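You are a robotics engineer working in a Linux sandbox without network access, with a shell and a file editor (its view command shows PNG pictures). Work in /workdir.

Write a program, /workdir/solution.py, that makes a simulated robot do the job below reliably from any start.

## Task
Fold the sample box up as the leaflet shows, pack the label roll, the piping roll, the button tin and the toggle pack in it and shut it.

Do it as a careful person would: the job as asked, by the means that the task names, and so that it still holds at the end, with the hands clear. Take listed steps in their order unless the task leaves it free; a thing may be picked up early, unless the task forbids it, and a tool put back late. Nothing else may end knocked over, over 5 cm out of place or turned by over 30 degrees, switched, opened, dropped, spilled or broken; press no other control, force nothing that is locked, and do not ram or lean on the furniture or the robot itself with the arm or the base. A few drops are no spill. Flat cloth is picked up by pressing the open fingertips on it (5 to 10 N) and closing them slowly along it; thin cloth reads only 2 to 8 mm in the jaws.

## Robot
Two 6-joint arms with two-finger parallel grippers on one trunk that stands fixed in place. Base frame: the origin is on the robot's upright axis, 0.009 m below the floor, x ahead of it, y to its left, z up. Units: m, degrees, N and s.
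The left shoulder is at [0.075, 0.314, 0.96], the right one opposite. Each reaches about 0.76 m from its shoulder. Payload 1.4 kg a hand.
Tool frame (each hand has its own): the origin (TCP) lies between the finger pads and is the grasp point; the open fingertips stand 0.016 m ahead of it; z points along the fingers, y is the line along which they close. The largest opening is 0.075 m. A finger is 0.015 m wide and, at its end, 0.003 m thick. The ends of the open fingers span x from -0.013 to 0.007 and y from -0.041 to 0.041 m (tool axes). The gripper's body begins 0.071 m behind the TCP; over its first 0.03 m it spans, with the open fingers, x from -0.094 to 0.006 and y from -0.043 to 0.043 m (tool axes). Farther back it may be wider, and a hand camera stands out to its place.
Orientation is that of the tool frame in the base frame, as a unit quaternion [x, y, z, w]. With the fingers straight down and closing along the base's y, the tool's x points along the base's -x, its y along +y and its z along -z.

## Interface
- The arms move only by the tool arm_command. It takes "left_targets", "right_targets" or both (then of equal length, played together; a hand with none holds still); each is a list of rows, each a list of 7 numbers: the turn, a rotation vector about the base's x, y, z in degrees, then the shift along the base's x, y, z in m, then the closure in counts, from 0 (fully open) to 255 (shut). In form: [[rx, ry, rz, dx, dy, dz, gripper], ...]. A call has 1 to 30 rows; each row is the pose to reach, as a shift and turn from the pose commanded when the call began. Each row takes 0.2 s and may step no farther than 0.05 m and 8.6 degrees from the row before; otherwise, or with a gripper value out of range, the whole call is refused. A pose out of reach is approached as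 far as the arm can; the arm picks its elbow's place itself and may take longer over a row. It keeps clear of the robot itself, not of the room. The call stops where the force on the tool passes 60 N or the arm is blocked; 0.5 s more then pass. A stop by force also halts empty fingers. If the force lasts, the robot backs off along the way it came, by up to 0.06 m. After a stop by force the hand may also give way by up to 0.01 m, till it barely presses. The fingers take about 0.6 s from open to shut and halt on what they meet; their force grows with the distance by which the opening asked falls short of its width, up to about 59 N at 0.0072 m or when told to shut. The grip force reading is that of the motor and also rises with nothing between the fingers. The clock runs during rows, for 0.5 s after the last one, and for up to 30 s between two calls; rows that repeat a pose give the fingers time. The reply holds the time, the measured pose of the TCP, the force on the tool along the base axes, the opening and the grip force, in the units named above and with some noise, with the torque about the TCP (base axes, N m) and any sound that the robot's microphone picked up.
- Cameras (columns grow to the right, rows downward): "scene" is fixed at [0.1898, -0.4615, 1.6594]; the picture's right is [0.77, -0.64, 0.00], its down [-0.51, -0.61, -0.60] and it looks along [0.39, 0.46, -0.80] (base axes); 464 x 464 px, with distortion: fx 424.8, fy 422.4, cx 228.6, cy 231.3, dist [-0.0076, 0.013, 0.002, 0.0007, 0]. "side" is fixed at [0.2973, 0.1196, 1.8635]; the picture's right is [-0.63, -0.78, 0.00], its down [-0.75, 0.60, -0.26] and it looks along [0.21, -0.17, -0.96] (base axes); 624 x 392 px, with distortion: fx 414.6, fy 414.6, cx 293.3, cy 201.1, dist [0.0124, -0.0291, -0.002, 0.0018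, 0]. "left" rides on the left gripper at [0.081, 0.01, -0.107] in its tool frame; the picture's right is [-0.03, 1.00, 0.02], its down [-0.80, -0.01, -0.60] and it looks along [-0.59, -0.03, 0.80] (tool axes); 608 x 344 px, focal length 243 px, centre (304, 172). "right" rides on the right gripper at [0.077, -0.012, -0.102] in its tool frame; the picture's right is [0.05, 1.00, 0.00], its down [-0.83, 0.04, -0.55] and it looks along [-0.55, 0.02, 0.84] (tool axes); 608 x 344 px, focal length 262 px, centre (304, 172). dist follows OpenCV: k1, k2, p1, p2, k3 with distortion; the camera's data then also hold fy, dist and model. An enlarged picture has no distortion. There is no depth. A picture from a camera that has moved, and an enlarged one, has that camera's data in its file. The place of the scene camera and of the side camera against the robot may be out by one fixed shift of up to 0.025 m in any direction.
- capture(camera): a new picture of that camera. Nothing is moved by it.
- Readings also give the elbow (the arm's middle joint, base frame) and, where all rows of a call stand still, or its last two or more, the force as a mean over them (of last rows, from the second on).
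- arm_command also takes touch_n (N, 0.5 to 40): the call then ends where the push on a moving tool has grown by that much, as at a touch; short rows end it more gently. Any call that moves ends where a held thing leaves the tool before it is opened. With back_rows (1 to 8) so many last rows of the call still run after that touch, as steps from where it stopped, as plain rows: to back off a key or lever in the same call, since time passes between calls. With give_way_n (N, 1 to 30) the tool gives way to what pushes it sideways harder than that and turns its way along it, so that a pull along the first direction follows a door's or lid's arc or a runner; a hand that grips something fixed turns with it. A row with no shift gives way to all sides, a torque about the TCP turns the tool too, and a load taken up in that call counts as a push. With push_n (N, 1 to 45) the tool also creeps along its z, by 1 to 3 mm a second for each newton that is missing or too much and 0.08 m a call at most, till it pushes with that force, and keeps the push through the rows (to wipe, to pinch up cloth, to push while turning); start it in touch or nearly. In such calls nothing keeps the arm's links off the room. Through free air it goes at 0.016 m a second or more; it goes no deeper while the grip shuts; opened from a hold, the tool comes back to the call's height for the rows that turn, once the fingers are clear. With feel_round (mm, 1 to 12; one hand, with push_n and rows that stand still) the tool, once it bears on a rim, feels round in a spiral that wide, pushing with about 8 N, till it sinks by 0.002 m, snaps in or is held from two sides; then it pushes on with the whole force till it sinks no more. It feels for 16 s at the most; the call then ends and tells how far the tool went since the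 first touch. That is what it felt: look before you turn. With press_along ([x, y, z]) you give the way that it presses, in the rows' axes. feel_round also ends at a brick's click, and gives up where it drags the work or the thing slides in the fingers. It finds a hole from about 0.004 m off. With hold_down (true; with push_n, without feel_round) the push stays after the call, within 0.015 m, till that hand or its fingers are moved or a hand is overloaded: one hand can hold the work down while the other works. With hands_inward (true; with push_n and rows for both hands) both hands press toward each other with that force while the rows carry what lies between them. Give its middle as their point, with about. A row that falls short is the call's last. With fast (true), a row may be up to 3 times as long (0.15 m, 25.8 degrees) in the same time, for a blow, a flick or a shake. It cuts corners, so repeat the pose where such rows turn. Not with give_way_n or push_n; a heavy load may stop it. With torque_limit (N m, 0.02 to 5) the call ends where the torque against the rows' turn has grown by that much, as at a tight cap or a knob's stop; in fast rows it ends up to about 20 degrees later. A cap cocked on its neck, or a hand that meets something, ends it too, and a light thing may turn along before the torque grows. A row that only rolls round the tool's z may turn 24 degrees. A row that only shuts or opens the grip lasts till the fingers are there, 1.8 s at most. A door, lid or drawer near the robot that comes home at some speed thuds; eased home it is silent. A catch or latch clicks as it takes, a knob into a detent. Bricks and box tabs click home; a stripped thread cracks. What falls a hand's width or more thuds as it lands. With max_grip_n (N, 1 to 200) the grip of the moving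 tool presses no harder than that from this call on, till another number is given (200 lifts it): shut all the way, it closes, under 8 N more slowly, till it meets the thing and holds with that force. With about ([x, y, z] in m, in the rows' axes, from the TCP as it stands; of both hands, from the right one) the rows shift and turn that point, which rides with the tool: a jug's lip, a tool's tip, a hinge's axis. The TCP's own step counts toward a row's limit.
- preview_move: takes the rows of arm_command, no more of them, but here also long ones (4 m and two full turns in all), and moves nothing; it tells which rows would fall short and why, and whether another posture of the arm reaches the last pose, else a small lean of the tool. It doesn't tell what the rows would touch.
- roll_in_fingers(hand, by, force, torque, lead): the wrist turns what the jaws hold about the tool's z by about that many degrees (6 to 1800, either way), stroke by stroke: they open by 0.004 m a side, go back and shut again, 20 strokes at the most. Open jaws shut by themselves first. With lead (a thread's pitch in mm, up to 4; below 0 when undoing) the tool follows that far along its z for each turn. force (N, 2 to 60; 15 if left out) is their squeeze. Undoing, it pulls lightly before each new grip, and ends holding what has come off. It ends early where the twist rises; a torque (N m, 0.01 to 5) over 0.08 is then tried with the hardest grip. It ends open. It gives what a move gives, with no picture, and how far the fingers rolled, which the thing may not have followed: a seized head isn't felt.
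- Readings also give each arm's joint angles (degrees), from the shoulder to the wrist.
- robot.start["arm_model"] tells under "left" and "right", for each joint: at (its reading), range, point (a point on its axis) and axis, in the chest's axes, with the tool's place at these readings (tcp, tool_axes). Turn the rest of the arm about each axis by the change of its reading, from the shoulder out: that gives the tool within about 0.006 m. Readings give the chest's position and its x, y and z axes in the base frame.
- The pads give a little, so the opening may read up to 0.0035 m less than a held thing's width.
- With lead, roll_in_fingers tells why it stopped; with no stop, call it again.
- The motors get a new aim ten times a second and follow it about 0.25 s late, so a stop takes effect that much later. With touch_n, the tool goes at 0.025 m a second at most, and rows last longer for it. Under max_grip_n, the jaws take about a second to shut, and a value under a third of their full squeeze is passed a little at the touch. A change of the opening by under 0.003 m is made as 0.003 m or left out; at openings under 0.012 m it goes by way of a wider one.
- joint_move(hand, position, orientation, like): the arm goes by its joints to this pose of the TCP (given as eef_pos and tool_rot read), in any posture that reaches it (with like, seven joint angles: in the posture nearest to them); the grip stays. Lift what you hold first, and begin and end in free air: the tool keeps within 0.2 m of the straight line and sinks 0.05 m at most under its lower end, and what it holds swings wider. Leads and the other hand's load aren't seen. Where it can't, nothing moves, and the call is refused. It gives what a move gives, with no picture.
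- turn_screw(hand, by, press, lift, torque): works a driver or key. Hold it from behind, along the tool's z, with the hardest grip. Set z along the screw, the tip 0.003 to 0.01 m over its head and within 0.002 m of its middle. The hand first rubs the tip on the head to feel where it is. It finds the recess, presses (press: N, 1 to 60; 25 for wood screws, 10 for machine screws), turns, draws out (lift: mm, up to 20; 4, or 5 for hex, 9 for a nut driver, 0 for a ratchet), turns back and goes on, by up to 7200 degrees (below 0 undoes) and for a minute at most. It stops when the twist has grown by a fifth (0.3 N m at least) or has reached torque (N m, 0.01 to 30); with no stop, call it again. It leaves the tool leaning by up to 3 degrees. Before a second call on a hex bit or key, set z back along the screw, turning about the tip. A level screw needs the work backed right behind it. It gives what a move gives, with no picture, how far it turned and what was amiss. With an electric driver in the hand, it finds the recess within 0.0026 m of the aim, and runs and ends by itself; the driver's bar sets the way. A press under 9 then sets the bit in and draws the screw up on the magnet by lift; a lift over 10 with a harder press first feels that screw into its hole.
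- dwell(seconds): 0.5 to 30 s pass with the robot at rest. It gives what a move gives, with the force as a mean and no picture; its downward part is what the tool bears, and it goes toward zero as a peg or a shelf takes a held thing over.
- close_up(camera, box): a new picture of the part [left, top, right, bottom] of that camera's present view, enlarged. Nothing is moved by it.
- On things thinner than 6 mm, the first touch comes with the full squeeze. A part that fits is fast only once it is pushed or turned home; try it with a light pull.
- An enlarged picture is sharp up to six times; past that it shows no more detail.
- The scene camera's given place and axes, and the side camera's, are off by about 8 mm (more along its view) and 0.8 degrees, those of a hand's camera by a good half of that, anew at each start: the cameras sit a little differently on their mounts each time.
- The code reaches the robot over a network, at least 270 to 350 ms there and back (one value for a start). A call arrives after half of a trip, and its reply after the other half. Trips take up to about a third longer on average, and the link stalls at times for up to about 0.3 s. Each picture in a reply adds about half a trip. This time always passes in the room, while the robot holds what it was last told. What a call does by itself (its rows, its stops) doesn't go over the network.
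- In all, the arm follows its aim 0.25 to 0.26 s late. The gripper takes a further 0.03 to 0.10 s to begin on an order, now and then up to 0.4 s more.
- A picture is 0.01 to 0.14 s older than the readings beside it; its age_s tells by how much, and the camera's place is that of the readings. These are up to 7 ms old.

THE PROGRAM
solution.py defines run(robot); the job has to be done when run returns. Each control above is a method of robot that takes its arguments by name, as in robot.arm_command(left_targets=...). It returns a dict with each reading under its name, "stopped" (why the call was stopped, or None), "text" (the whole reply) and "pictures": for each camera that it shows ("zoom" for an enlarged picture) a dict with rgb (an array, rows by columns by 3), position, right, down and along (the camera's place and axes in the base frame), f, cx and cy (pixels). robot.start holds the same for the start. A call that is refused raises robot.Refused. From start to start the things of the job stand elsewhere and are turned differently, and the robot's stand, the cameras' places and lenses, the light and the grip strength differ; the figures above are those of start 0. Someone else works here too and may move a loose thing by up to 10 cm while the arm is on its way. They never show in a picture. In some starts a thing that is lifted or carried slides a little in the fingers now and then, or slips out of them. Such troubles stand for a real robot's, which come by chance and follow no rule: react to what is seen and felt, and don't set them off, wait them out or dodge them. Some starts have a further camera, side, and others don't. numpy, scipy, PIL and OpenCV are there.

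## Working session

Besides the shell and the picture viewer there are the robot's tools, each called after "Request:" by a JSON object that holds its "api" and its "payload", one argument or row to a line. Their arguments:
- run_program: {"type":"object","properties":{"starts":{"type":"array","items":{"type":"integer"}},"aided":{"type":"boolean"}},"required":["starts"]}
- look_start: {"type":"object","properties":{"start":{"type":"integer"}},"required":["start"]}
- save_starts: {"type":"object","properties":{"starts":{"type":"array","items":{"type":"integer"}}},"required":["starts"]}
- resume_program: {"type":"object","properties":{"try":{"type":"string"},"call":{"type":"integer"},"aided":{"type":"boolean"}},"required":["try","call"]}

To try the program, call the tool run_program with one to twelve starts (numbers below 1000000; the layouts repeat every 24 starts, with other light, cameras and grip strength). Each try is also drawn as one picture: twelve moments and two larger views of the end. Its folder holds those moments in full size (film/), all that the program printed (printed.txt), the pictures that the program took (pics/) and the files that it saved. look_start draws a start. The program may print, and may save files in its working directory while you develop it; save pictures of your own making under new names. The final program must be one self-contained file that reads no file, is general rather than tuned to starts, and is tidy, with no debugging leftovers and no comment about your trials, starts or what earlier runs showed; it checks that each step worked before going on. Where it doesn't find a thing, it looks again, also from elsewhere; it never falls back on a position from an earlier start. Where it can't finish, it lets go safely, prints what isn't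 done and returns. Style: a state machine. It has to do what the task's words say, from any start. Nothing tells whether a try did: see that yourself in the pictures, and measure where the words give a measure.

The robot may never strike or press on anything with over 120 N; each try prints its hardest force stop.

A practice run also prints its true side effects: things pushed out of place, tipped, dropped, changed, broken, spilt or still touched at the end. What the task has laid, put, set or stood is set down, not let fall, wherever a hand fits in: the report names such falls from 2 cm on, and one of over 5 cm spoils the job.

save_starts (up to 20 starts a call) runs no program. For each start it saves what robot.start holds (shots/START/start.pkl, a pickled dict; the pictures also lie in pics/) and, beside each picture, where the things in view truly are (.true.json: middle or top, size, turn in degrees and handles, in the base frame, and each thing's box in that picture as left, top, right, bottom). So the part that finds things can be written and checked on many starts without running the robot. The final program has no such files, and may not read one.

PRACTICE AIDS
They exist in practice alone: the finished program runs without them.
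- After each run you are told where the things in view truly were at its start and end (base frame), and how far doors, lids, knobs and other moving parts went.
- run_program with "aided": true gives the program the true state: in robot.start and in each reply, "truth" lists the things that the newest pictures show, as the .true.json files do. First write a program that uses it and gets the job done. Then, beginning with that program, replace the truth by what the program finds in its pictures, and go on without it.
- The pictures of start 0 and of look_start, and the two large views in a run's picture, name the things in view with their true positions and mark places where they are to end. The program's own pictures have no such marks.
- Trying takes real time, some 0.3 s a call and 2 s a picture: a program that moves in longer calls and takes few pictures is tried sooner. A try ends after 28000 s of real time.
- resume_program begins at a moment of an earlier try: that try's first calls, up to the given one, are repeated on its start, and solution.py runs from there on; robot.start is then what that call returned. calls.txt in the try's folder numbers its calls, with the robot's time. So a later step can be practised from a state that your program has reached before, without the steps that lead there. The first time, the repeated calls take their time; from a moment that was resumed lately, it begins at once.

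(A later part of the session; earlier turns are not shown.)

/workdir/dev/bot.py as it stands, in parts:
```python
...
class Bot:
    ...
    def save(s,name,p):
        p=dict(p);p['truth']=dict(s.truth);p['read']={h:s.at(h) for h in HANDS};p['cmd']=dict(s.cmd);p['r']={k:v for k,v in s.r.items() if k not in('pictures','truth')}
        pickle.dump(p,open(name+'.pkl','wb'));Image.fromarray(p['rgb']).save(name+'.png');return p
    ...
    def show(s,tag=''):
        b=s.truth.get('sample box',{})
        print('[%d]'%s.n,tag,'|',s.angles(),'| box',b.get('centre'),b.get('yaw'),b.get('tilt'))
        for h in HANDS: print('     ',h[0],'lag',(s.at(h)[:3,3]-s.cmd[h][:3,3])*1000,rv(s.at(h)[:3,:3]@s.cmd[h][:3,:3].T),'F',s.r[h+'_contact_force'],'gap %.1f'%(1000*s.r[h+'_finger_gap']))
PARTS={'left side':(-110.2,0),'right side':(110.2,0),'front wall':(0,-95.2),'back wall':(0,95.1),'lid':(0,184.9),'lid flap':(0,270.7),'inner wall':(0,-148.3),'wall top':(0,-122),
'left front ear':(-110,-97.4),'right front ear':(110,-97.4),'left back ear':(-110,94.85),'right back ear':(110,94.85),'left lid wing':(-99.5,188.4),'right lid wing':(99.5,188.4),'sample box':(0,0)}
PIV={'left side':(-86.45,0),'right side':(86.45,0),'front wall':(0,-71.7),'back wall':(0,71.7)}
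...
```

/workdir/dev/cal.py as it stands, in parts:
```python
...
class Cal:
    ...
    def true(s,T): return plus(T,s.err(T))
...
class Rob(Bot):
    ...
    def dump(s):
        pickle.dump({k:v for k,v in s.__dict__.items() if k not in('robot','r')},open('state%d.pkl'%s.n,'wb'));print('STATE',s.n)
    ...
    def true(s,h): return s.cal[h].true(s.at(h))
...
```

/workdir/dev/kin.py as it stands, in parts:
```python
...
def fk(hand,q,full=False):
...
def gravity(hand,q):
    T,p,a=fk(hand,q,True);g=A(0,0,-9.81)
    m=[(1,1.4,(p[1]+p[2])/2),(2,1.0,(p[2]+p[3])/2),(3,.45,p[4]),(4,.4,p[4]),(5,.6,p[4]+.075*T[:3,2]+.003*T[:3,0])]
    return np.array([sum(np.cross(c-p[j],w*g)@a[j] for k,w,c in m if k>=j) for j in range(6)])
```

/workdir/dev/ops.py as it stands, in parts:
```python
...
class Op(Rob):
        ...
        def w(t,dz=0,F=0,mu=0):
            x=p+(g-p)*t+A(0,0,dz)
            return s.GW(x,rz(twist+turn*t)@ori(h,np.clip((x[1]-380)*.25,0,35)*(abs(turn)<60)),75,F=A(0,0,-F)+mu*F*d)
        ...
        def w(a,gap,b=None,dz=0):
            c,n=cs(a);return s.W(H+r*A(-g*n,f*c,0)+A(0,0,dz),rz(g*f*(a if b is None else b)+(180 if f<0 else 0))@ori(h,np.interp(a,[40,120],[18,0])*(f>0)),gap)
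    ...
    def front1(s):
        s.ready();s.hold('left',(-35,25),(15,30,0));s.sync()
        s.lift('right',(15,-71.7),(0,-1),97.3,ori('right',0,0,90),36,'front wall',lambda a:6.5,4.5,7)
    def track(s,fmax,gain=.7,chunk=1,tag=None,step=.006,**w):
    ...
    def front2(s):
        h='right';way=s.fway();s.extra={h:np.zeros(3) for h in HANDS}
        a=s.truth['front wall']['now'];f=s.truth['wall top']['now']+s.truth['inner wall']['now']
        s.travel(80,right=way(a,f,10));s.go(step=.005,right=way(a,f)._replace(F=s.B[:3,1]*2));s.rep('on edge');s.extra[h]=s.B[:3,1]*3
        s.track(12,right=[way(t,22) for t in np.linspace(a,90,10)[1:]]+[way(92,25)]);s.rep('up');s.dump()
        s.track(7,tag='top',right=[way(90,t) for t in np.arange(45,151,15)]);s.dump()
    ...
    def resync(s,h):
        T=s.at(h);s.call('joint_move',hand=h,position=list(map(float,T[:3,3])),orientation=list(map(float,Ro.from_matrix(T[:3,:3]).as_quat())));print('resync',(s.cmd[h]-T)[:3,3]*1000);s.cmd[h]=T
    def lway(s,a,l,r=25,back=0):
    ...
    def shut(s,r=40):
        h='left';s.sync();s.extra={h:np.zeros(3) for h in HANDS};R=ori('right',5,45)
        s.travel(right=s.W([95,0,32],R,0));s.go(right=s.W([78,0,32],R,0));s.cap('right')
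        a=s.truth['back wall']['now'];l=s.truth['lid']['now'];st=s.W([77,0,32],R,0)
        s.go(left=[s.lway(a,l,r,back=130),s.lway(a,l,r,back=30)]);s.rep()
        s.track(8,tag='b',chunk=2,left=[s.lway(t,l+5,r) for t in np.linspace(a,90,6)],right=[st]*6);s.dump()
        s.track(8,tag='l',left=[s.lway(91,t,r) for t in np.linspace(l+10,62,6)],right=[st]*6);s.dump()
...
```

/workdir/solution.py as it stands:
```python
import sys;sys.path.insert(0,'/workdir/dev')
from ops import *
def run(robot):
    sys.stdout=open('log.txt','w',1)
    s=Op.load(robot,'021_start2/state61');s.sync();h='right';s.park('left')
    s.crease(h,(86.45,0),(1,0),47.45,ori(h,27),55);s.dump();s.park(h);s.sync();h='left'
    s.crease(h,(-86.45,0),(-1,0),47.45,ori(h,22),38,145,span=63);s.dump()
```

View /workdir/v/m.png

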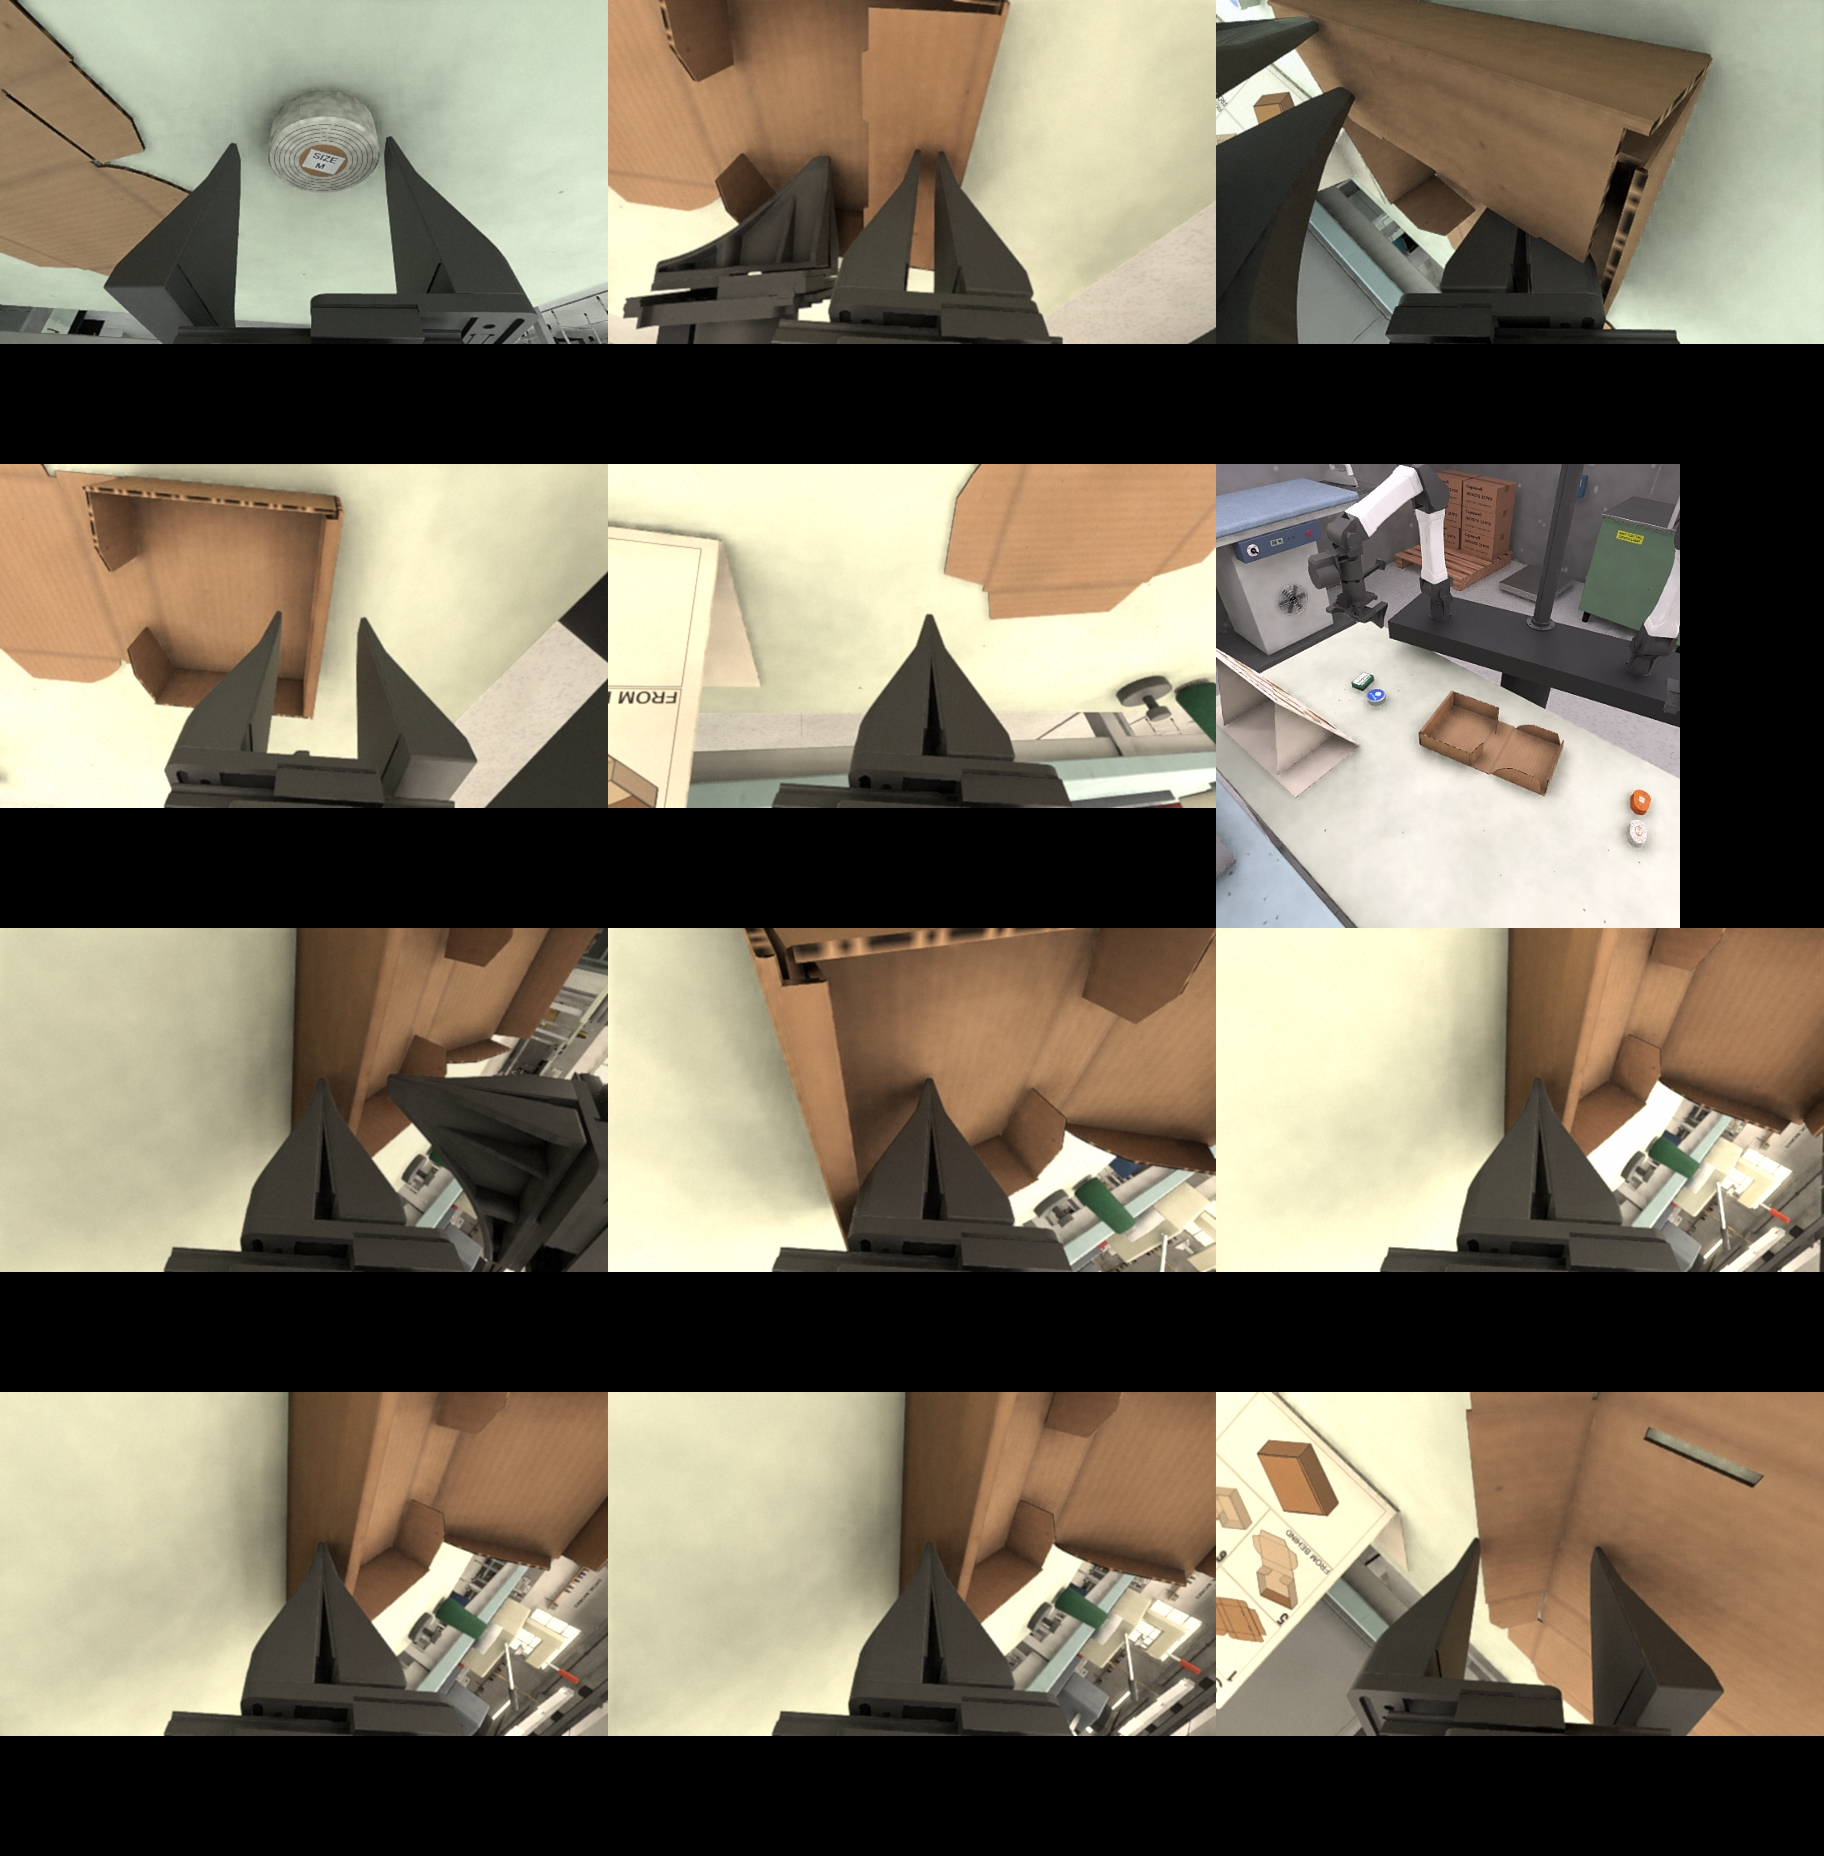

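```bash
mkdir -p /workdir/src && cd /workdir
cat > src/a_base.py <<'E'
"""Folds a die-cut mailer box, packs four small things in it and shuts it.

Lengths are in mm, angles in degrees and forces in N; poses are 4 x 4 matrices in the base frame.
The box frame lies in the middle of the box's floor, x towards its right side and y towards its lid.
"""
from collections import namedtuple
from itertools import product

import cv2
import numpy as np
from numpy.linalg import inv, norm
from scipy.ndimage import gaussian_filter1d, map_coordinates
from scipy.spatial.transform import Rotation


class Trouble(Exception):
    """A step did not go as meant."""


# ---------------------------------------------------------------------------------------- geometry

X, Y, Z = np.eye(3)
ZERO = np.zeros(3)


def vec(*values):
    return np.array(values, float)


def unit(v):
    return v / norm(v, axis=-1, keepdims=True)


def sin(angle):
    return np.sin(np.radians(angle))


def cos(angle):
    return np.cos(np.radians(angle))


def bearing(x, y):
    return np.degrees(np.arctan2(y, x))


def wrap(angle):
    return (angle + 180) % 360 - 180


def rot(turn):
    """The matrix of a rotation vector."""
    return cv2.Rodrigues(np.radians(turn))[0]


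def turn_of(matrix):
    return Rotation.from_matrix(matrix[:3, :3]).as_rotvec(degrees=True)


def pose(place, axes=np.eye(3)):
    result = np.eye(4)
    result[:3, :3], result[:3, 3] = axes, place
    return result


def apply(frame, points):
    return points @ frame[:3, :3].T + frame[:3, 3]


def nudge(frame, change):
    """The frame shifted by change[:3] and turned on the spot by change[3:]."""
    return pose(frame[:3, 3] + change[:3], rot(change[3:]) @ frame[:3, :3])


def change_between(start, end):
    return np.r_[end[:3, 3] - start[:3, 3], turn_of(end[:3, :3] @ start[:3, :3].T)]


def blend(start, end, part):
    return nudge(start, part * change_between(start, end))


def strides(start, end, step, turn):
    """How many steps of at most this length and turn lie between two poses."""
    change = change_between(start, end)
    return max(1, int(np.ceil(max(norm(change[:3]) / step, norm(change[3:]) / turn))))


# ---------------------------------------------------------------------------------------- the arms

SIDE = {"left": 1, "right": -1}
OTHER = {"left": "right", "right": "left"}
SHOULDER = {hand: vec(60, 300 * side, 960) for hand, side in SIDE.items()}
COLLAR, UPPER_ARM, FOREARM, WRIST, ELBOW_BEND = 20, 264, np.hypot(245, 60), 73.9, bearing(245, 60)
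WRIST_TO_TOOL = vec(44.5, 0, 166.2)
JOINT_RANGE = vec([-148, -88, 25, -88, 2, -118], [173, 118, 175, 88, 178, 118])
JOINT_STIFFNESS = vec(80, 80, 80, 10, 10, 10)  # N m / rad
FINGERS_DOWN = np.diag([-1.0, 1.0, -1.0])
TIP = vec(1, 0, 16)
WIDE = 75


def chain(hand, joints):
    """The tool's pose, and a point on the axis and the axis of each joint."""
    side = SIDE[hand]
    plane = rot(-side * joints[0] * Z)
    shoulder = SHOULDER[hand] + COLLAR * plane[:, 0]
    elbow = shoulder + UPPER_ARM * plane @ rot(joints[1] * Y)[:, 2]
    cuff = elbow + FOREARM * plane @ rot((joints[1] + joints[2] - ELBOW_BEND) * Y)[:, 2]
    link = plane @ rot(joints[1:4].sum() * Y)
    wrist = cuff + WRIST * link[:, 2]
    axes = link @ rot(-side * (joints[4] - 90) * X) @ rot(-side * joints[5] * Z)
    return (pose(wrist + axes @ WRIST_TO_TOOL, axes),
            vec(SHOULDER[hand], shoulder, elbow, cuff, wrist, wrist),
            vec(-side * Z, plane[:, 1], plane[:, 1], plane[:, 1], -side * link[:, 0], -side * axes[:, 2]))


def joints_for(hand, tool):
    """The joint angles for a pose of the tool; beyond the arm's reach the elbow's is negative."""
    side, across, along = SIDE[hand], tool[:3, 0], tool[:3, 2]
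    wrist = apply(tool, -WRIST_TO_TOOL) - SHOULDER[hand]
    radial = unit(wrist * [1, 1, 0])
    normal = vec(-radial[1], radial[0], 0)
    link = unit(along - (along @ normal) * normal)
    cuff = wrist - WRIST * link
    out, up = cuff @ radial - COLLAR, cuff[2]
    stretch = (out ** 2 + up ** 2 - UPPER_ARM ** 2 - FOREARM ** 2) / (2 * UPPER_ARM * FOREARM)
    bend = np.degrees(np.arccos(np.clip(stretch, -1, 1)))
    lift = bearing(up, out) - bearing(UPPER_ARM + FOREARM * cos(bend), FOREARM * sin(bend))
    pitch = bearing(link[2], link @ radial) % 360 - lift - bend - ELBOW_BEND
    elbow = bend + ELBOW_BEND if stretch <= 1 else UPPER_ARM + FOREARM - np.hypot(out, up)
    hinge = link[2] * radial - (link @ radial) * Z
    return vec(-side * bearing(*radial[:2]), lift, elbow, pitch,
               90 + side * np.degrees(np.arcsin(along @ normal)),
               -side * bearing(hinge @ across, -hinge @ tool[:3, 1]))


def slack(hand, tool):
    """How far the joints stay from their stops in this pose; negative where it is out of reach."""
    joints = joints_for(hand, tool)
    return min((joints - JOINT_RANGE[0]).min(), (JOINT_RANGE[1] - joints).min())


def levers(hand, joints, point):
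    """The torque on each joint (N m) per newton at a point of the tool, one row a joint."""
    tool, pivots, axes = chain(hand, joints)
    return np.cross(axes, apply(tool, point) - pivots) / 1000


def weight_torques(hand, joints):
    tool, pivots, axes = chain(hand, joints)
    masses = [(1, 1.4, pivots[1:3].mean(0)), (2, 1.0, pivots[2:4].mean(0)), (4, 0.85, pivots[4]),
              (5, 0.6, pivots[4] + tool[:3, :3] @ vec(3, 0, 75))]
    return sum((np.arange(6) <= last) * np.cross(axes, centre - pivots)[:, 2] * -0.00981 * mass
               for last, mass, centre in masses)


def attitude(heading, tilt=0.0, lean=0.0):
    """The axes of a tool that points down, its camera looking towards the heading.

    With tilt the fingers point that way too; with lean they point to the left of it.
    """
    return rot(heading * Z) @ rot(lean * X) @ rot(-tilt * Y) @ FINGERS_DOWN


E
cat > src/b_box.py <<'E'
# ----------------------------------------------------------------------------------------- the box

Panel = namedtuple("Panel", "parent hinge outward length outline")
HALF_CARD = 1.5


def lay_out_panels():
    """The panels of the flat blank, each after the one that it hangs on."""
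    middle = {
        "floor": (None, 0, 1, [(86.45, -71.7), (86.45, 71.7)]),
        "front wall": ("floor", -71.7, -1, [(88.3, -118.6), (88.3, -76), (86.5, -71.7)]),
        "wall top": ("front wall", -118.6, -1, [(84, -125.2), (84, -118.6)]),
        "inner wall": ("wall top", -125.2, -1,
                       [(30.5, -169), (31.5, -171.5), (64, -171.5), (65, -169), (81.2, -169), (84, -125.2)]),
        "back wall": ("floor", 71.7, 1, [(86.6, 71.7), (86.6, 118.3)]),
        "lid": ("back wall", 118.3, 1, [(83, 118.3), (83, 251.5)]),
        "flap": ("lid", 251.5, 1, [(77, 251.5), (65.5, 289.7)]),
    }
    paired = {
        "side": ("floor", (86.45, 0), X, [(86.45, -68.3), (133.9, -68.3), (133.9, 68.3), (86.45, 68.3)]),
        "front ear": ("side", (110, -68.3), -Y,
                      [(90, -68.3), (90, -126.7), (122, -126.7), (132, -107.4), (132, -68.3)]),
        "back ear": ("side", (110, 68.3), Y, [(90, 68.3), (132, 68.3), (132, 102.5), (122, 121.5), (90, 121.5)]),
        "wing": ("lid", (81.7, 185), X,
                 [(81.7, 124.6), (91, 127.5), (99, 133), (107, 143), (121, 167), (121, 229), (81.7, 243.5)]),
    }
    panels = {}

    def add(name, parent, hinge, outward, outline):
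        outline = np.c_[outline, np.zeros(len(outline))]
        panels[name] = Panel(parent, hinge, outward, ((outline - hinge) @ outward).max(), outline)

    for name, (parent, y, sense, half) in middle.items():
        add(name, parent, y * Y, sense * Y, np.r_[half, vec(*half[::-1]) * [-1, 1]])
    for (side, sense), (name, (parent, hinge, outward, outline)) in product(FLANK.items(), paired.items()):
        add(f"{side} {name}", parent if parent in middle else f"{side} {parent}", vec(*hinge, 0) * [sense, 1, 1],
            outward * [sense, 1, 1], vec(*outline[::sense]) * [sense, 1])
    return panels


def sample_edges():
    """Points along both rims of every panel's edges: panel number, place, direction and face."""
    rows = []
    for number, panel in enumerate(PANELS.values()):
        for start, end in zip(panel.outline, np.roll(panel.outline, -1, 0)):
            count = int(norm(end - start) / 5)
            for index, face in product(range(count), (1, -1)):
                place = start + (end - start) * (index + 0.5) / count + face * HALF_CARD * Z
                rows.append((number, place, unit(end - start), face * Z))
    return [np.array(column) for column in zip(*rows)]


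FLANK = {"right": 1, "left": -1}
PANELS = lay_out_panels()
FOLDS = list(PANELS)[1:]
EDGE_PANEL, EDGE_PLACE, EDGE_ALONG, EDGE_FACE = sample_edges()
EDGE_OUT = np.cross(EDGE_ALONG, Z)


def flat_pose(x, y, z, yaw):
    return pose((x, y, z), rot(yaw * Z))


def panel_poses(floor, angles):
    """Where each panel is, given the floor's pose and the angles of the folds."""
    poses = {"floor": floor}
    for name, angle in zip(FOLDS, angles):
        panel = PANELS[name]
        turn = rot(angle * vec(panel.outward[1], -panel.outward[0], 0))
        poses[name] = poses[panel.parent] @ pose(panel.hinge - turn @ panel.hinge, turn)
    return np.array(list(poses.values()))


# ------------------------------------------------------------------------------------------ seeing

class View:
    """A picture of a hand camera, with the pose that the arm read when it was taken."""

    def __init__(self, hand, picture, tool):
        self.hand, self.tool = hand, tool
        self.rgb = picture["rgb"].astype(np.float32)
        self.focal, self.centre = picture["f"], vec(picture["cx"], picture["cy"]) - 0.5
        self.size = vec(*self.rgb.shape[1::-1])
        left, _, right = np.linalg.svd(np.c_[picture["right"], picture["down"], picture["along"]])
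        self.mount = inv(tool) @ pose(1000 * vec(*picture["position"]), left @ right)
        self.smooth = cv2.GaussianBlur(self.rgb, (0, 0), 0.8) + 4
        self.redness = np.log(self.smooth[..., 0] / self.smooth[..., 1])
        pale = (self.smooth[..., 2] > np.percentile(self.smooth[..., 2], 75)) & (self.redness < 0.2)
        self.light = np.median(self.smooth[pale], axis=0) if pale.any() else vec(200, 200, 200)
        self.redness -= np.log(self.light[0] / self.light[1])
        self.card = (self.redness > 0.2) & (self.smooth[..., 0] > 0.25 * self.light[0])
        self.dark = ~self.card & (self.smooth[..., 1] < 0.55 * self.light[1])

    def pixels(self, points):
        """The pixels of points that are given in the camera's frame."""
        return self.centre + self.focal * points[..., :2] / np.maximum(points[..., 2:], 10)

    def shows(self, pixels, border=2):
        return ((pixels >= border) & (pixels <= self.size - 1 - border)).all(-1)


def sample(image, pixels, order=1):
    return map_coordinates(image, [pixels[..., 1], pixels[..., 0]], order=order, mode="nearest")


def silhouette(view, poses, shrink=1):
    """The mask that the panels, posed in the camera's frame, cover in the picture."""
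    mask = np.zeros(view.card[::shrink, ::shrink].shape, np.uint8)
    for frame, panel in zip(poses, PANELS.values()):
        corners = view.pixels(apply(frame, panel.outline)) / shrink
        cv2.fillPoly(mask, [np.round(8 * corners).astype(np.int32)], 1, shift=3)
    return mask > 0


def edge_points(poses, chosen, places=EDGE_PLACE):
    frames = poses[EDGE_PANEL[chosen]]
    return np.einsum("nij,nj->ni", frames[:, :3, :3], places[chosen]) + frames[:, :3, 3]


def match_outline(view, poses, reach):
    """Seeks the card's edge within reach pixels across the outline that the model should show.

    Gives the edge samples that were matched, their normals, the pixels found and how many were sought.
    """
    every = np.arange(len(EDGE_PANEL))
    points = edge_points(poses, every)
    along, out, face = (edge_points(poses, every, EDGE_PLACE + step) - points
                        for step in (EDGE_ALONG, EDGE_OUT, EDGE_FACE))
    pixels = view.pixels(points)
    normals = unit(view.pixels(points + along) - pixels + 1e-9)[:, ::-1] * [1, -1]
    normals *= np.sign(((view.pixels(points + out + face) - pixels) * normals).sum(1))[:, None]
    covered = silhouette(view, poses)
    free = ~(sample(covered, pixels + 2 * normals, 0) | sample(covered, pixels + 6 * normals, 0))
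    grazed = (points * out).sum(1) * (points * face).sum(1) < 0
    hidden = sample(view.dark, pixels + 4 * normals, 0) | sample(view.dark, pixels - 4 * normals, 0)
    chosen = every[grazed & free & ~hidden & view.shows(pixels, 5) & (points[:, 2] > 30)]
    pixels, normals = pixels[chosen], normals[chosen]

    offsets = np.arange(-reach - 2, reach + 2.1, 0.5)
    lines = pixels[:, None] + offsets[:, None] * normals[:, None]
    fall = -2 * gaussian_filter1d(sample(view.rgb[..., 0] - view.rgb[..., 1], lines), 2, axis=1, order=1)
    beyond = lines + 4 * normals[:, None]
    usable = view.shows(lines) & (abs(offsets) <= reach) & ~sample(view.dark | view.card, beyond, 0)
    best = np.clip(np.argmax(fall * usable * np.exp(-0.5 * (offsets / reach) ** 2), 1), 1, len(offsets) - 2)
    rows = np.arange(len(best))
    before, peak, after = (fall[rows, best + step] for step in (-1, 0, 1))
    fine = np.clip(0.5 * (before - after) / np.minimum(before - 2 * peak + after, -1e-6), -1, 1)
    found = pixels + (offsets[best] + 0.5 * fine)[:, None] * normals
    good = (peak > 3) & usable[rows, best]
    return chosen[good], normals[good], found[good], len(chosen)


def find_fingertip(view, tip):
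    """The pixel of a fingertip that is expected at this point of the tool, or None."""
    side, from_tool = np.sign(tip[1]), inv(view.mount)
    across, along = side * np.arange(-16, 16, 0.1), np.arange(-40, 35, 0.2)
    grid = view.pixels(apply(from_tool, tip + along[:, None, None] * Z + across[:, None] * Y)).astype(np.float32)
    patch = cv2.remap(view.rgb.max(2), grid[..., 0], grid[..., 1], cv2.INTER_CUBIC)
    finger_level, ground_level = np.percentile(patch[:20], 8), np.median(patch[-150:])
    for _ in range(2):
        dark = cv2.morphologyEx((patch < (finger_level + ground_level) / 2).astype(np.uint8), cv2.MORPH_OPEN,
                                cv2.getStructuringElement(cv2.MORPH_ELLIPSE, (11, 11)))
        labels = cv2.connectedComponents(dark)[1]
        if not labels[0].any():
            return None
        finger = labels == np.bincount(labels[0][labels[0] > 0]).argmax()
        end = np.nonzero(finger.any(1))[0].max()
        if not 110 <= end <= len(along) - 20:
            return None
        middle = int(np.nonzero(finger[end - 25:end - 8])[1].mean())
        finger_level = np.median(patch[end - 55:end - 25][finger[end - 55:end - 25]])
        ground_level = np.percentile(patch[end - 20:end + 18, max(0, middle - 35):middle + 35], 65)
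    rows = np.arange(end - 110, end - 20)
    rise = gaussian_filter1d(patch[rows], 5, axis=1, order=1)
    rim = len(across) - 1 - finger[rows, ::-1].argmax(1)
    rim = np.argmax(rise * (abs(np.arange(len(across)) - rim[:, None]) <= 10), 1)
    straight = np.ones(len(rows), bool)
    for tolerance in (8, 5, 3):
        line = np.polyfit(rows[straight] - rows.mean(), rim[straight], 1)
        straight = abs(np.polyval(line, rows - rows.mean()) - rim) < tolerance
        if straight.mean() < 0.7:
            return None
    if not 15 < finger[end - 25:end - 8].sum(1).mean() < 62:
        return None
    return view.pixels(apply(from_tool, tip + vec(0, across[0] + side * (0.1 * line[1] - 3.6), along[end])))


def error_modes(hand, tool):
    """The ways in which the tool's true pose departs from its reading, one column each, at their usual size."""
    joints = joints_for(hand, tool)
    _, pivots, axes = chain(hand, joints)
    by_joint = np.r_[np.radians(np.cross(axes, tool[:3, 3] - pivots)).T, axes.T]
    by_base = np.eye(6)
    by_base[:3, 3:] = np.radians(np.cross(np.eye(3), tool[:3, 3] - pivots[0])).T
    ripples = [by_joint * vec(1, 1, 1, 2, 2, 2) * 0.14 * np.exp(-((joints - centre) / 30) ** 2)
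               for centre in range(-150, 181, 30)]
    return np.hstack([by_joint * vec(1, 1, 1, 2, 2, 2), by_base * vec(3, 3, 3, 0.3, 0.3, 0.3),
                      by_joint * weight_torques(hand, joints) * vec(0, 0.1, 0.2, 1, 2, 0), *ripples])


class Belief:
    """One Kalman filter over the box's pose and folds, the cameras' mounts and the arms' reading errors."""

    BOX, PLANAR, MODES = 4 + len(FOLDS), [0, 1, 3], 90
    JITTER = vec(0.5, 0.5, 0.5, 0.25, 0.25, 0.25)

    def __init__(self):
        spread = [80, 100, 20, 180] + [0.2] * len(FOLDS)
        self.mount, self.arm = {}, {}
        for hand in SIDE:
            self.mount[hand] = np.arange(6) + len(spread)
            self.arm[hand] = np.arange(self.MODES) + len(spread) + 6
            spread += [4, 4, 4, 0.4, 0.4, 0.4] + [1] * self.MODES
        self.mean = np.zeros(len(spread))
        self.mean[:3] = 450, 0, 740
        self.cov = np.diag(np.square(spread))

    @property
    def box(self):
        return flat_pose(*self.mean[:4])

    @property
    def table(self):
        return self.mean[2] - HALF_CARD

    def angle(self, fold):
        return self.mean[4 + FOLDS.index(fold)]

    def expect(self, fold, angle, spread):
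        index = 4 + FOLDS.index(fold)
        self.cov[index] = self.cov[:, index] = 0
        self.mean[index], self.cov[index, index] = angle, spread ** 2

    def loosen(self, shift, turn):
        """The box may have slid by about this much."""
        self.cov[self.PLANAR, self.PLANAR] += np.square([shift, shift, turn])

    def true_pose(self, hand, read):
        return nudge(read, error_modes(hand, read) @ self.mean[self.arm[hand]])

    def reading_for(self, hand, true):
        read = true
        for _ in range(2):
            read = nudge(true, -error_modes(hand, read) @ self.mean[self.arm[hand]])
        return read

    def camera(self, view):
        return self.true_pose(view.hand, view.tool) @ nudge(view.mount, self.mean[self.mount[view.hand]])

    def see_fingertips(self, view, gap):
        """Learns how the camera sits on the hand from where both fingertips show."""
        tips = vec(*[(6, side * (gap / 2 + 1.9), 16) for side in (-1, 1)])
        found = [find_fingertip(view, tip) for tip in tips]
        if any(pixel is None for pixel in found):
            return False
        index = self.mount[view.hand]

        def predict(error):
            return view.pixels(apply(inv(nudge(view.mount, error)), tips - [[0, -0.6, 0], [0, 0.6, 0]])).ravel()

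        error, cov = self.mean[index], self.cov[np.ix_(index, index)]
        for _ in range(3):
            slope = np.transpose([predict(error + 0.01 * step) - predict(error) for step in np.eye(6)]) / 0.01
            surprise = np.ravel(found) - predict(error) + slope @ (error - self.mean[index])
            weight = inv(slope @ cov @ slope.T + 0.1 * np.eye(4))
            gain = self.cov[:, index] @ slope.T @ weight
            error = self.mean[index] + gain[index] @ surprise
        if surprise @ weight @ surprise > 25:
            return False
        self.mean += gain @ surprise
        self.cov -= gain @ slope @ self.cov[index]
        return True

    def see_box(self, view, search=False):
        """Fits the box's outline in the view and, if that succeeds, learns from it."""
        pick = np.eye(len(self.mean))
        link = np.vstack([pick[:self.BOX], pick[self.mount[view.hand]],
                          error_modes(view.hand, view.tool) @ pick[self.arm[view.hand]]])
        prior, cov = link @ self.mean, link @ self.cov @ link.T
        cov[-6:, -6:] += np.diag(self.JITTER ** 2)
        fit = OutlineFit(view, prior, cov)
        starts = fit.likely_starts() if search else [prior]
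        quality, state, left_over = max((fit.refine(start) for start in starts), key=lambda result: result[0])
        if quality < 0.7:
            return False
        gain = self.cov @ link.T @ inv(cov)
        self.mean += gain @ (state - prior)
        self.cov -= gain @ (cov - left_over) @ gain.T
        self.cov = (self.cov + self.cov.T) / 2
        return True


class OutlineFit:
    """Fits a state (box pose, folds, mount error, tool error) with a Gaussian prior to one view."""

    def __init__(self, view, prior, cov):
        self.view, self.prior, self.cov = view, prior, cov

    def poses(self, state):
        camera = nudge(self.view.tool, state[-6:]) @ nudge(self.view.mount, state[-12:-6])
        return panel_poses(inv(camera) @ flat_pose(*state[:4]), state[4:-12])

    def mismatch(self, state):
        wrong = silhouette(self.view, self.poses(state), 4) != self.view.card[::4, ::4]
        return np.count_nonzero(wrong & ~self.view.dark[::4, ::4])

    def likely_starts(self):
        """A few states whose silhouettes cover the card well, found by random search."""
        random = np.random.default_rng(0)
        spread = np.sqrt(np.diag(self.cov)) * (np.arange(len(self.prior)) < Belief.BOX)

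        def around(state, scale, count):
            tries = state + scale * spread * random.normal(size=(count, len(state)))
            return sorted([state, *tries], key=self.mismatch)

        starts = around(self.prior, 1, 800)[:6]
        for scale in (0.4, 0.25, 0.15, 0.08, 0.04):
            starts = [around(start, scale, 50)[0] for start in starts]
        return starts

    def refine(self, state):
        """Gives the share of the outline that fits, the fitted state and its covariance."""
        view, stiffness = self.view, inv(self.cov)
        for reach in (36, 26, 18, 12, 8, 5, 4, 4):
            chosen, normals, found, sought = match_outline(view, self.poses(state), reach)
            if len(chosen) < 25:
                return 0, state, self.cov

            def misses(trial):
                return ((found - view.pixels(edge_points(self.poses(trial), chosen))) * normals).sum(1)

            miss = misses(state)
            slope = np.transpose([miss - misses(state + 0.01 * step) for step in np.eye(len(state))]) / 0.01
            move = np.zeros(len(state))
            for _ in range(4):
                weight = (1 + ((miss - slope @ move) / (0.25 * reach)) ** 2) ** -1.5 / (0.4 * reach) ** 2
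                information = slope.T @ (slope * weight[:, None]) + stiffness
                move = np.linalg.solve(information, slope.T @ (weight * miss) + stiffness @ (self.prior - state))
            state = state + move
        return np.count_nonzero(abs(miss - slope @ move) < 2) / sought, state, inv(information)


E
cat > src/d_motion.py <<'E'
# ------------------------------------------------------------------------------------------ moving

Way = namedtuple("Way", "tool gap push point")
Way.__doc__ = "A true pose of the tool, its opening (None: as it is) and the force that a point of it exerts."
FLEX = 0.25  # mm / N by which an arm gives without its readings showing it


def way(frame, place, axes, gap=None, push=ZERO, point=TIP):
    """The way point that puts a point of the tool at a place, all given in this frame."""
    return Way(frame @ pose(place - axes @ point, axes), gap, frame[:3, :3] @ push, point)


def raised(target, height):
    return target._replace(tool=pose(height * Z) @ target.tool, push=ZERO)


class Arms:
    """Moves the soft arms along true poses, allowing for joint friction and for the forces wanted."""

    def __init__(self, robot, belief):
        self.robot, self.belief = robot, belief
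        self.reply = robot.start
        self.command = {hand: self.read(hand) for hand in SIDE}
        self.aim = {hand: Way(self.read(hand), WIDE, ZERO, TIP) for hand in SIDE}
        self.heard = ""

    def call(self, control, **arguments):
        reply = getattr(self.robot, control)(**arguments)
        self.heard += "".join(line for line in reply["text"].splitlines() if "heard" in line)
        if "left_eef_pos" in reply:
            self.reply = reply
        return reply

    def read(self, hand):
        axes = Rotation.from_quat(self.reply[hand + "_tool_rot"]).as_matrix()
        return pose(1000 * vec(*self.reply[hand + "_eef_pos"]), axes)

    def gap(self, hand):
        return 1000 * self.reply[hand + "_finger_gap"]

    def here(self, hand, push=ZERO):
        """The way point at which the hand is now."""
        tool = pose(-FLEX * self.aim[hand].push) @ self.belief.true_pose(hand, self.read(hand))
        return Way(tool, None, push, self.aim[hand].point)

    def room(self, hand, ways):
        """The least slack of the joints on these way points."""
        return min(slack(hand, self.belief.reading_for(hand, target.tool)) for target in ways)

    def view(self, hand):
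        return View(hand, self.call("capture", camera=hand)["pictures"][hand], self.read(hand))

    def wait(self, seconds):
        self.call("dwell", seconds=seconds)

    def jaws(self, hand, gap, force=200):
        """Opens or shuts the jaws on the spot and gives the opening that they come to."""
        self.aim[hand] = self.aim[hand]._replace(gap=gap)
        self.play([{hand: (self.command[hand], gap)}], max_grip_n=force)
        return self.gap(hand)

    def go(self, paths, step=25, turn=5, rest=1, **options):
        """Takes each hand through its way points; two hands keep time with each other."""
        aims = {hand: [self.aim[hand]] for hand in paths}
        for targets in zip(*paths.values()):
            legs = {}
            for hand, target in zip(paths, targets):
                start = aims[hand][-1]
                tool = pose(FLEX * target.push) @ self.belief.reading_for(hand, target.tool)
                legs[hand] = start, target._replace(tool=tool, gap=start.gap if target.gap is None else target.gap)
            count = max(max(strides(start.tool, end.tool, step, turn), int(norm(end.push - start.push) / 2.5))
                        for start, end in legs.values())
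            for (hand, (start, end)), part in product(legs.items(), np.arange(1, count + 1) / count):
                aims[hand].append(Way(blend(start.tool, end.tool, part), start.gap + part * (end.gap - start.gap),
                                      start.push + part * (end.push - start.push), end.point))
        commands = [self.commands_for(hand, path[1:]) for hand, path in aims.items()]
        rows = [dict(zip(aims, row)) for row in zip(*commands)]
        self.aim.update({hand: path[-1] for hand, path in aims.items()})
        self.play(rows + rows[-1:] * rest, **options)

    def commands_for(self, hand, aims):
        """The commands under which the joints come to these aims against their friction and the load."""
        commands, last, sense = [], joints_for(hand, self.read(hand)), np.zeros(6)
        least = min(0, slack(hand, self.aim[hand].tool), slack(hand, self.read(hand))) - 2
        for aim in aims:
            if slack(hand, aim.tool) < least:
                raise Trouble(f"the {hand} hand cannot reach its work")
            joints = joints_for(hand, aim.tool)
            moved = abs(joints - last) > 0.1
            sense[moved], last[moved] = np.sign(joints - last)[moved], joints[moved]
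            friction = vec(0.3, 0.3, 0.62, 0.5, 0.55, 0.5)
            friction += abs(weight_torques(hand, joints)) * vec(0, 0.11, 0, 0.4, 0, 0)
            load = np.degrees(levers(hand, joints, aim.point) @ aim.push / JOINT_STIFFNESS)
            lead = sense * friction + load - vec(0, 0.17, 0.13, 0, 0, 0)
            commands.append((chain(hand, np.clip(joints + lead, *JOINT_RANGE))[0], aim.gap))
        return commands

    def play(self, rows, **options):
        """Sends rows of commanded poses and openings, and takes them up again after a stop."""
        stops = 0
        while rows:
            rows = self.within_step_limits(rows)
            targets = {hand + "_targets": [self.row(hand, *row[hand]) for row in rows[:30]] for hand in rows[0]}
            reply = self.call("arm_command", **targets, **options)
            if "out of reach" in reply["text"]:
                for hand in rows[0]:
                    self.settle(hand)
                raise Trouble("an arm could not follow its path")
            if not reply["stopped"]:
                self.command.update({hand: tool for hand, (tool, _) in rows[:30][-1].items()})
                rows = rows[30:]
                continue
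            stops += 1
            self.command.update({hand: self.read(hand) for hand in SIDE})
            if stops > 3:
                self.aim.update({hand: Way(self.read(hand), self.aim[hand].gap, ZERO, TIP) for hand in SIDE})
                raise Trouble("an arm is blocked")
            done = next((int(word) for word in reply["stopped"].split() if word.isdigit()), 1)
            rows = rows[min(done, len(rows)) - 1:]

    def within_step_limits(self, rows):
        result, last = [], dict(self.command)
        for row in rows:
            count = max(strides(last[hand], tool, 49, 7.5) for hand, (tool, _) in row.items())
            result += [{hand: (blend(last[hand], tool, part), gap) for hand, (tool, gap) in row.items()}
                       for part in np.arange(1, count + 1) / count]
            last = {hand: tool for hand, (tool, _) in row.items()}
        return result

    def row(self, hand, tool, gap):
        change = change_between(self.command[hand], tool)
        return np.r_[change[3:], change[:3] / 1000, 255 * np.clip(1 - gap / WIDE, 0, 1)].tolist()

    def settle(self, hand):
        """Makes the pose that the hand reads its commanded one."""
        tool = self.command[hand] = self.read(hand)
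        self.aim[hand] = Way(tool, self.aim[hand].gap, ZERO, TIP)
        try:
            self.call("joint_move", hand=hand, position=(tool[:3, 3] / 1000).tolist(),
                      orientation=Rotation.from_matrix(tool[:3, :3]).as_quat().tolist())
        except self.robot.Refused:
            pass

    def travel(self, hand, target, height=75):
        """Goes to a way point with the fingertips at least this high over the table on the way."""
        start = self.here(hand)
        ends = [raised(end, max(0, self.belief.table + height - apply(end.tool, TIP)[2])) for end in (start, target)]
        lowest = min(end.tool[2, 3] for end in ends)
        tools = [chain(hand, joints)[0] for joints in np.linspace(*[joints_for(hand, end.tool) for end in ends], 7)]
        swing = [raised(target._replace(tool=tool), max(0, lowest - tool[2, 3])) for tool in tools[1:]]
        self.go({hand: [start, ends[0], *swing, target]}, step=40, turn=7)

    def park(self, hand, height=90):
        spot = way(np.eye(4), vec(270, 370 * SIDE[hand], self.belief.table + 185), attitude(0, -5))
        if norm(self.here(hand).tool[:3, 3] - spot.tool[:3, 3]) > 25:
            self.travel(hand, spot, height)


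E
cat > src/c_things.py <<'E'
E
cat > src/e_job.py <<'E'
# ----------------------------------------------------------------------------------------- the job

class Job:
    def __init__(self, robot):
        self.belief = Belief()
        self.arms = Arms(robot, self.belief)
        self.views = []

    def survey(self):
        arms, belief = self.arms, self.belief
        for hand in sorted(SIDE, key=lambda hand: -SIDE[hand] * arms.read(hand)[1, 3]):
            arms.park(hand)
        for hand, side in SIDE.items():
            tips_seen = False
            for x, y, z, heading, tilt, lean in [(290, 130, 190, -15, -8, 0), (400, 150, 110, -30, 20, -30), (370, 80, 110, 0, 25, 25), (410, 280, 170, -90, -15, 0),
                                                 (350, 200, 170, 65, -10, 0), (270, 370, 185, 0, -12, 0)]:
                arms.travel(hand, way(np.eye(4), vec(x, side * y, belief.table + z),
                                      attitude(side * heading, tilt, side * lean), 0 if tips_seen else WIDE))
                view = arms.view(hand)
                tips_seen = tips_seen or belief.see_fingertips(view, arms.gap(hand))
                belief.see_box(view) or belief.see_box(view, search=True)
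                self.views.append(view)


E
cat > src/z_dev.py <<'E'
import sys,pickle,time
from PIL import Image
np.set_printoptions(precision=1,suppress=True,linewidth=220)
class D: n=0;truth={};seen={};last={};job=None;clock=0
def short(n): return ''.join(w[0] for w in n.split())
def note(r):
    D.seen={t['name'].replace('sample box ','').replace('lid flap','flap').replace('lid wing','wing'):t for t in r.get('truth',[])};D.truth.update(D.seen);D.clock=r.get('clock',D.clock)
def true_box():
    T=D.seen if 'sample box' in D.seen else D.truth
    if 'sample box' not in T: return None
    a=[(0,0)];b=[T['sample box']['centre'][:2]]
    for n in('left side','right side','front wall','back wall'):
        if n in T: a.append(PANELS[n].hinge[:2]);b.append(T[n]['pivot'][:2])
    a=np.array(a)@[1,1j];b=np.array(b)@[1,1j]*1000;k=np.sum((b-b.mean())*np.conj(a-a.mean()))+3000*np.exp(1j*np.radians(T['sample box']['yaw']));k/=abs(k);c=b.mean()-k*a.mean()
    return vec(c.real,c.imag,T['sample box']['centre'][2]*1000,np.degrees(np.angle(k)))
def changes():
    out=[]
    for n,t in sorted(D.seen.items()):
        if 'now' in t and abs(t['now']-D.last.get(n,0))>1.4: out.append('%s=%.0f'%(short(n),t['now']));D.last[n]=t['now']
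    b=true_box()
    if b is not None:
        b=np.r_[b,D.truth['sample box'].get('tilt',0)]
        if abs(b-D.last.get('box',0)).max()>1.9: out.append('box%s'%np.round(b).astype(int));D.last['box']=b
    return ' '.join(out)
def where():
    f=sys._getframe(2)
    while f and not isinstance(f.f_locals.get('self'),Job): f=f.f_back
    return '%s:%d'%(f.f_code.co_name,f.f_lineno-f.f_code.co_firstlineno) if f else ''
_call=Arms.call
def call(self,control,**k):
    D.n+=1;r=_call(self,control,**k);note(r)
    if control=='capture':
        p=r['pictures'][k['camera']]
        pickle.dump(dict(p=p,hand=k['camera'],tool=self.read(k['camera']) if k['camera'] in SIDE else None,gap={h:self.gap(h) for h in SIDE},truth=D.truth,box=true_box(),mean=self.belief.mean,cov=self.belief.cov),open('%03d.pkl'%D.n,'wb'));Image.fromarray(p['rgb']).save('%03d.png'%D.n);return r
    ex=[l[:170] for l in r['text'].split('\n') if not l.startswith(('left_','right_','chest','clock','left joints','right joints','stops so far','stopped'))]
    hs=[]
    for h in SIDE:
        if h+'_targets' in k:
            B=self.belief.box;p=apply(inv(B)@self.here(h).tool,self.aim[h].point)
            if p[2]<100: hs.append('%s%s g%.0f'%(h[0],np.round(p).astype(int),self.gap(h))+(' F%s'%np.round(B[:3,:3].T@self.aim[h].push).astype(int) if norm(self.aim[h].push)>.5 else ''))
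    print(D.n,where(),*hs,'|',changes(),*([str(r['stopped'])[:90]] if r['stopped'] else []),*ex,file=D.log)
    return r
Arms.call=call
_refine=OutlineFit.refine
def refine(self,s):
    r=_refine(self,s);D.q=max(D.q,r[0]);return r
OutlineFit.refine=refine
_see=Belief.see_box
def see(self,view,search=False):
    D.q=0;t=time.process_time();tip=lambda:apply(inv(self.box)@self.true_pose(view.hand,view.tool),TIP);a=tip();ok=_see(self,view,search);b=true_box()
    e=['%s%+.0f'%(short(n),self.angle(n)-D.seen[n]['now']) for n in FOLDS if n in D.seen and abs(self.angle(n)-D.seen[n]['now'])>2.5]
    if b is None: e=['%s=%.0f'%(short(n),self.angle(n)) for n in FOLDS if abs(self.angle(n)-D.last.get(n,0))>2];D.last.update({n:self.angle(n) for n in FOLDS if abs(self.angle(n)-D.last.get(n,0))>2})
    print(D.n,'SEE' if ok else 'MISS',view.hand[0],'search'*search,'q%.2f'%D.q,'moved',np.round(tip()-a).astype(int),'err' if b is not None else 'box',np.round(self.mean[:4] if b is None else wrap(self.mean[:4]-b)).astype(int),*e,file=D.log);return ok
Belief.see_box=see
_tips=Belief.see_fingertips
def tips(self,view,gap):
    ok=_tips(self,view,gap);print(D.n,'TIPS',ok,self.mean[self.mount[view.hand]],file=D.log);return ok
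Belief.see_fingertips=tips
def run(robot):
    D.log=open('log.txt','w',1);note(robot.start);Job(robot).survey()
E
cat > build <<'E'
#!/bin/sh
cd /workdir; cat src/[a-e]_*.py > solution.py; [ "$1" = final ] || cat src/z_dev.py >> solution.py; python3 -m py_compile solution.py
E
chmod +x build; ./build; cat > /tmp/t.py <<'E'
import sys;sys.path[:0]=['/workdir','/workdir/dev']
from solution import *
import kin,json
q=vec(20,30,100,20,70,30)
for h in SIDE: print(joints_for(h,chain(h,q)[0]),chain(h,q)[0][:3,3]-1000*kin.fk(h,q)[:3,3],weight_torques(h,q)-kin.gravity(h,q))
D.log=sys.stdout
for st in(0,1,2,3):
    r=pickle.load(open('/workdir/shots/%d/start.pkl'%st,'rb'));r['truth']=json.load(open('/workdir/shots/%d/pics/000_scene.true.json'%st))['things'];note(r)
    class R: start=r
    j=Job(R)
    for h in SIDE:
        t=time.time();v=View(h,r['pictures'][h],j.arms.read(h));j.belief.see_fingertips(v,j.arms.gap(h));j.belief.see_box(v,True);print(time.time()-t)
E
python3 /tmp/t.py
```

```text
[ 20.  30. 100.  20.  70.  30.] [ 0.  0. -0.] [ 0. -0. -0.  0. -0. -0.]
[ 20.  30. 100.  20.  70.  30.] [ 0. -0. -0.] [ 0. -0. -0.  0. -0. -0.]
0 TIPS True [ 3.8  4.7  1.9 -0.2  0.1  0.1]
0 MISS l search q0.00 moved [0 0 0] err [ -12 -105  -10   63]
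0.7783238887786865
0 TIPS True [-3.8 -2.5 -0.1  0.1 -0.1 -0. ]
0 MISS r search q0.00 moved [0 0 0] err [ -12 -105  -10   63]
0.7691469192504883
0 TIPS False [0. 0. 0. 0. 0. 0.]
0 SEE l search q1.00 moved [407  47  -9] err [ 0 15  3  5]
1.1477062702178955
0 TIPS True [-1.9  2.5  1.8  0.2 -0.  -0.4]
0 SEE r search q1.00 moved [-15 -14   4] err [-8 -1 -1  1]
1.1364037990570068
0 TIPS True [-0.4 -3.5  3.9  0.2  0.  -0.1]
0 SEE l search q1.00 moved [ -10 -164   -6] err [-10  -3  -1   0]
1.1390690803527832
0 TIPS True [ 2.8 -1.2 -6.1  0.2 -0.  -0.3]
0 SEE r search q1.00 moved [  2 -10   1] err [-5  2 -1  1]
1.1283681392669678
0 TIPS True [ 0.1 -0.4 -3.   0.1 -0.  -0.1]
0 SEE l search q1.00 moved [ 337 -172    1] err [12  0  6  2]
1.0455148220062256
0 TIPS False [0. 0. 0. 0. 0. 0.]
0 SEE r search q1.00 moved [-24 -10  -3] err [-2 -5  6 -1]
1.0815649032592773
```

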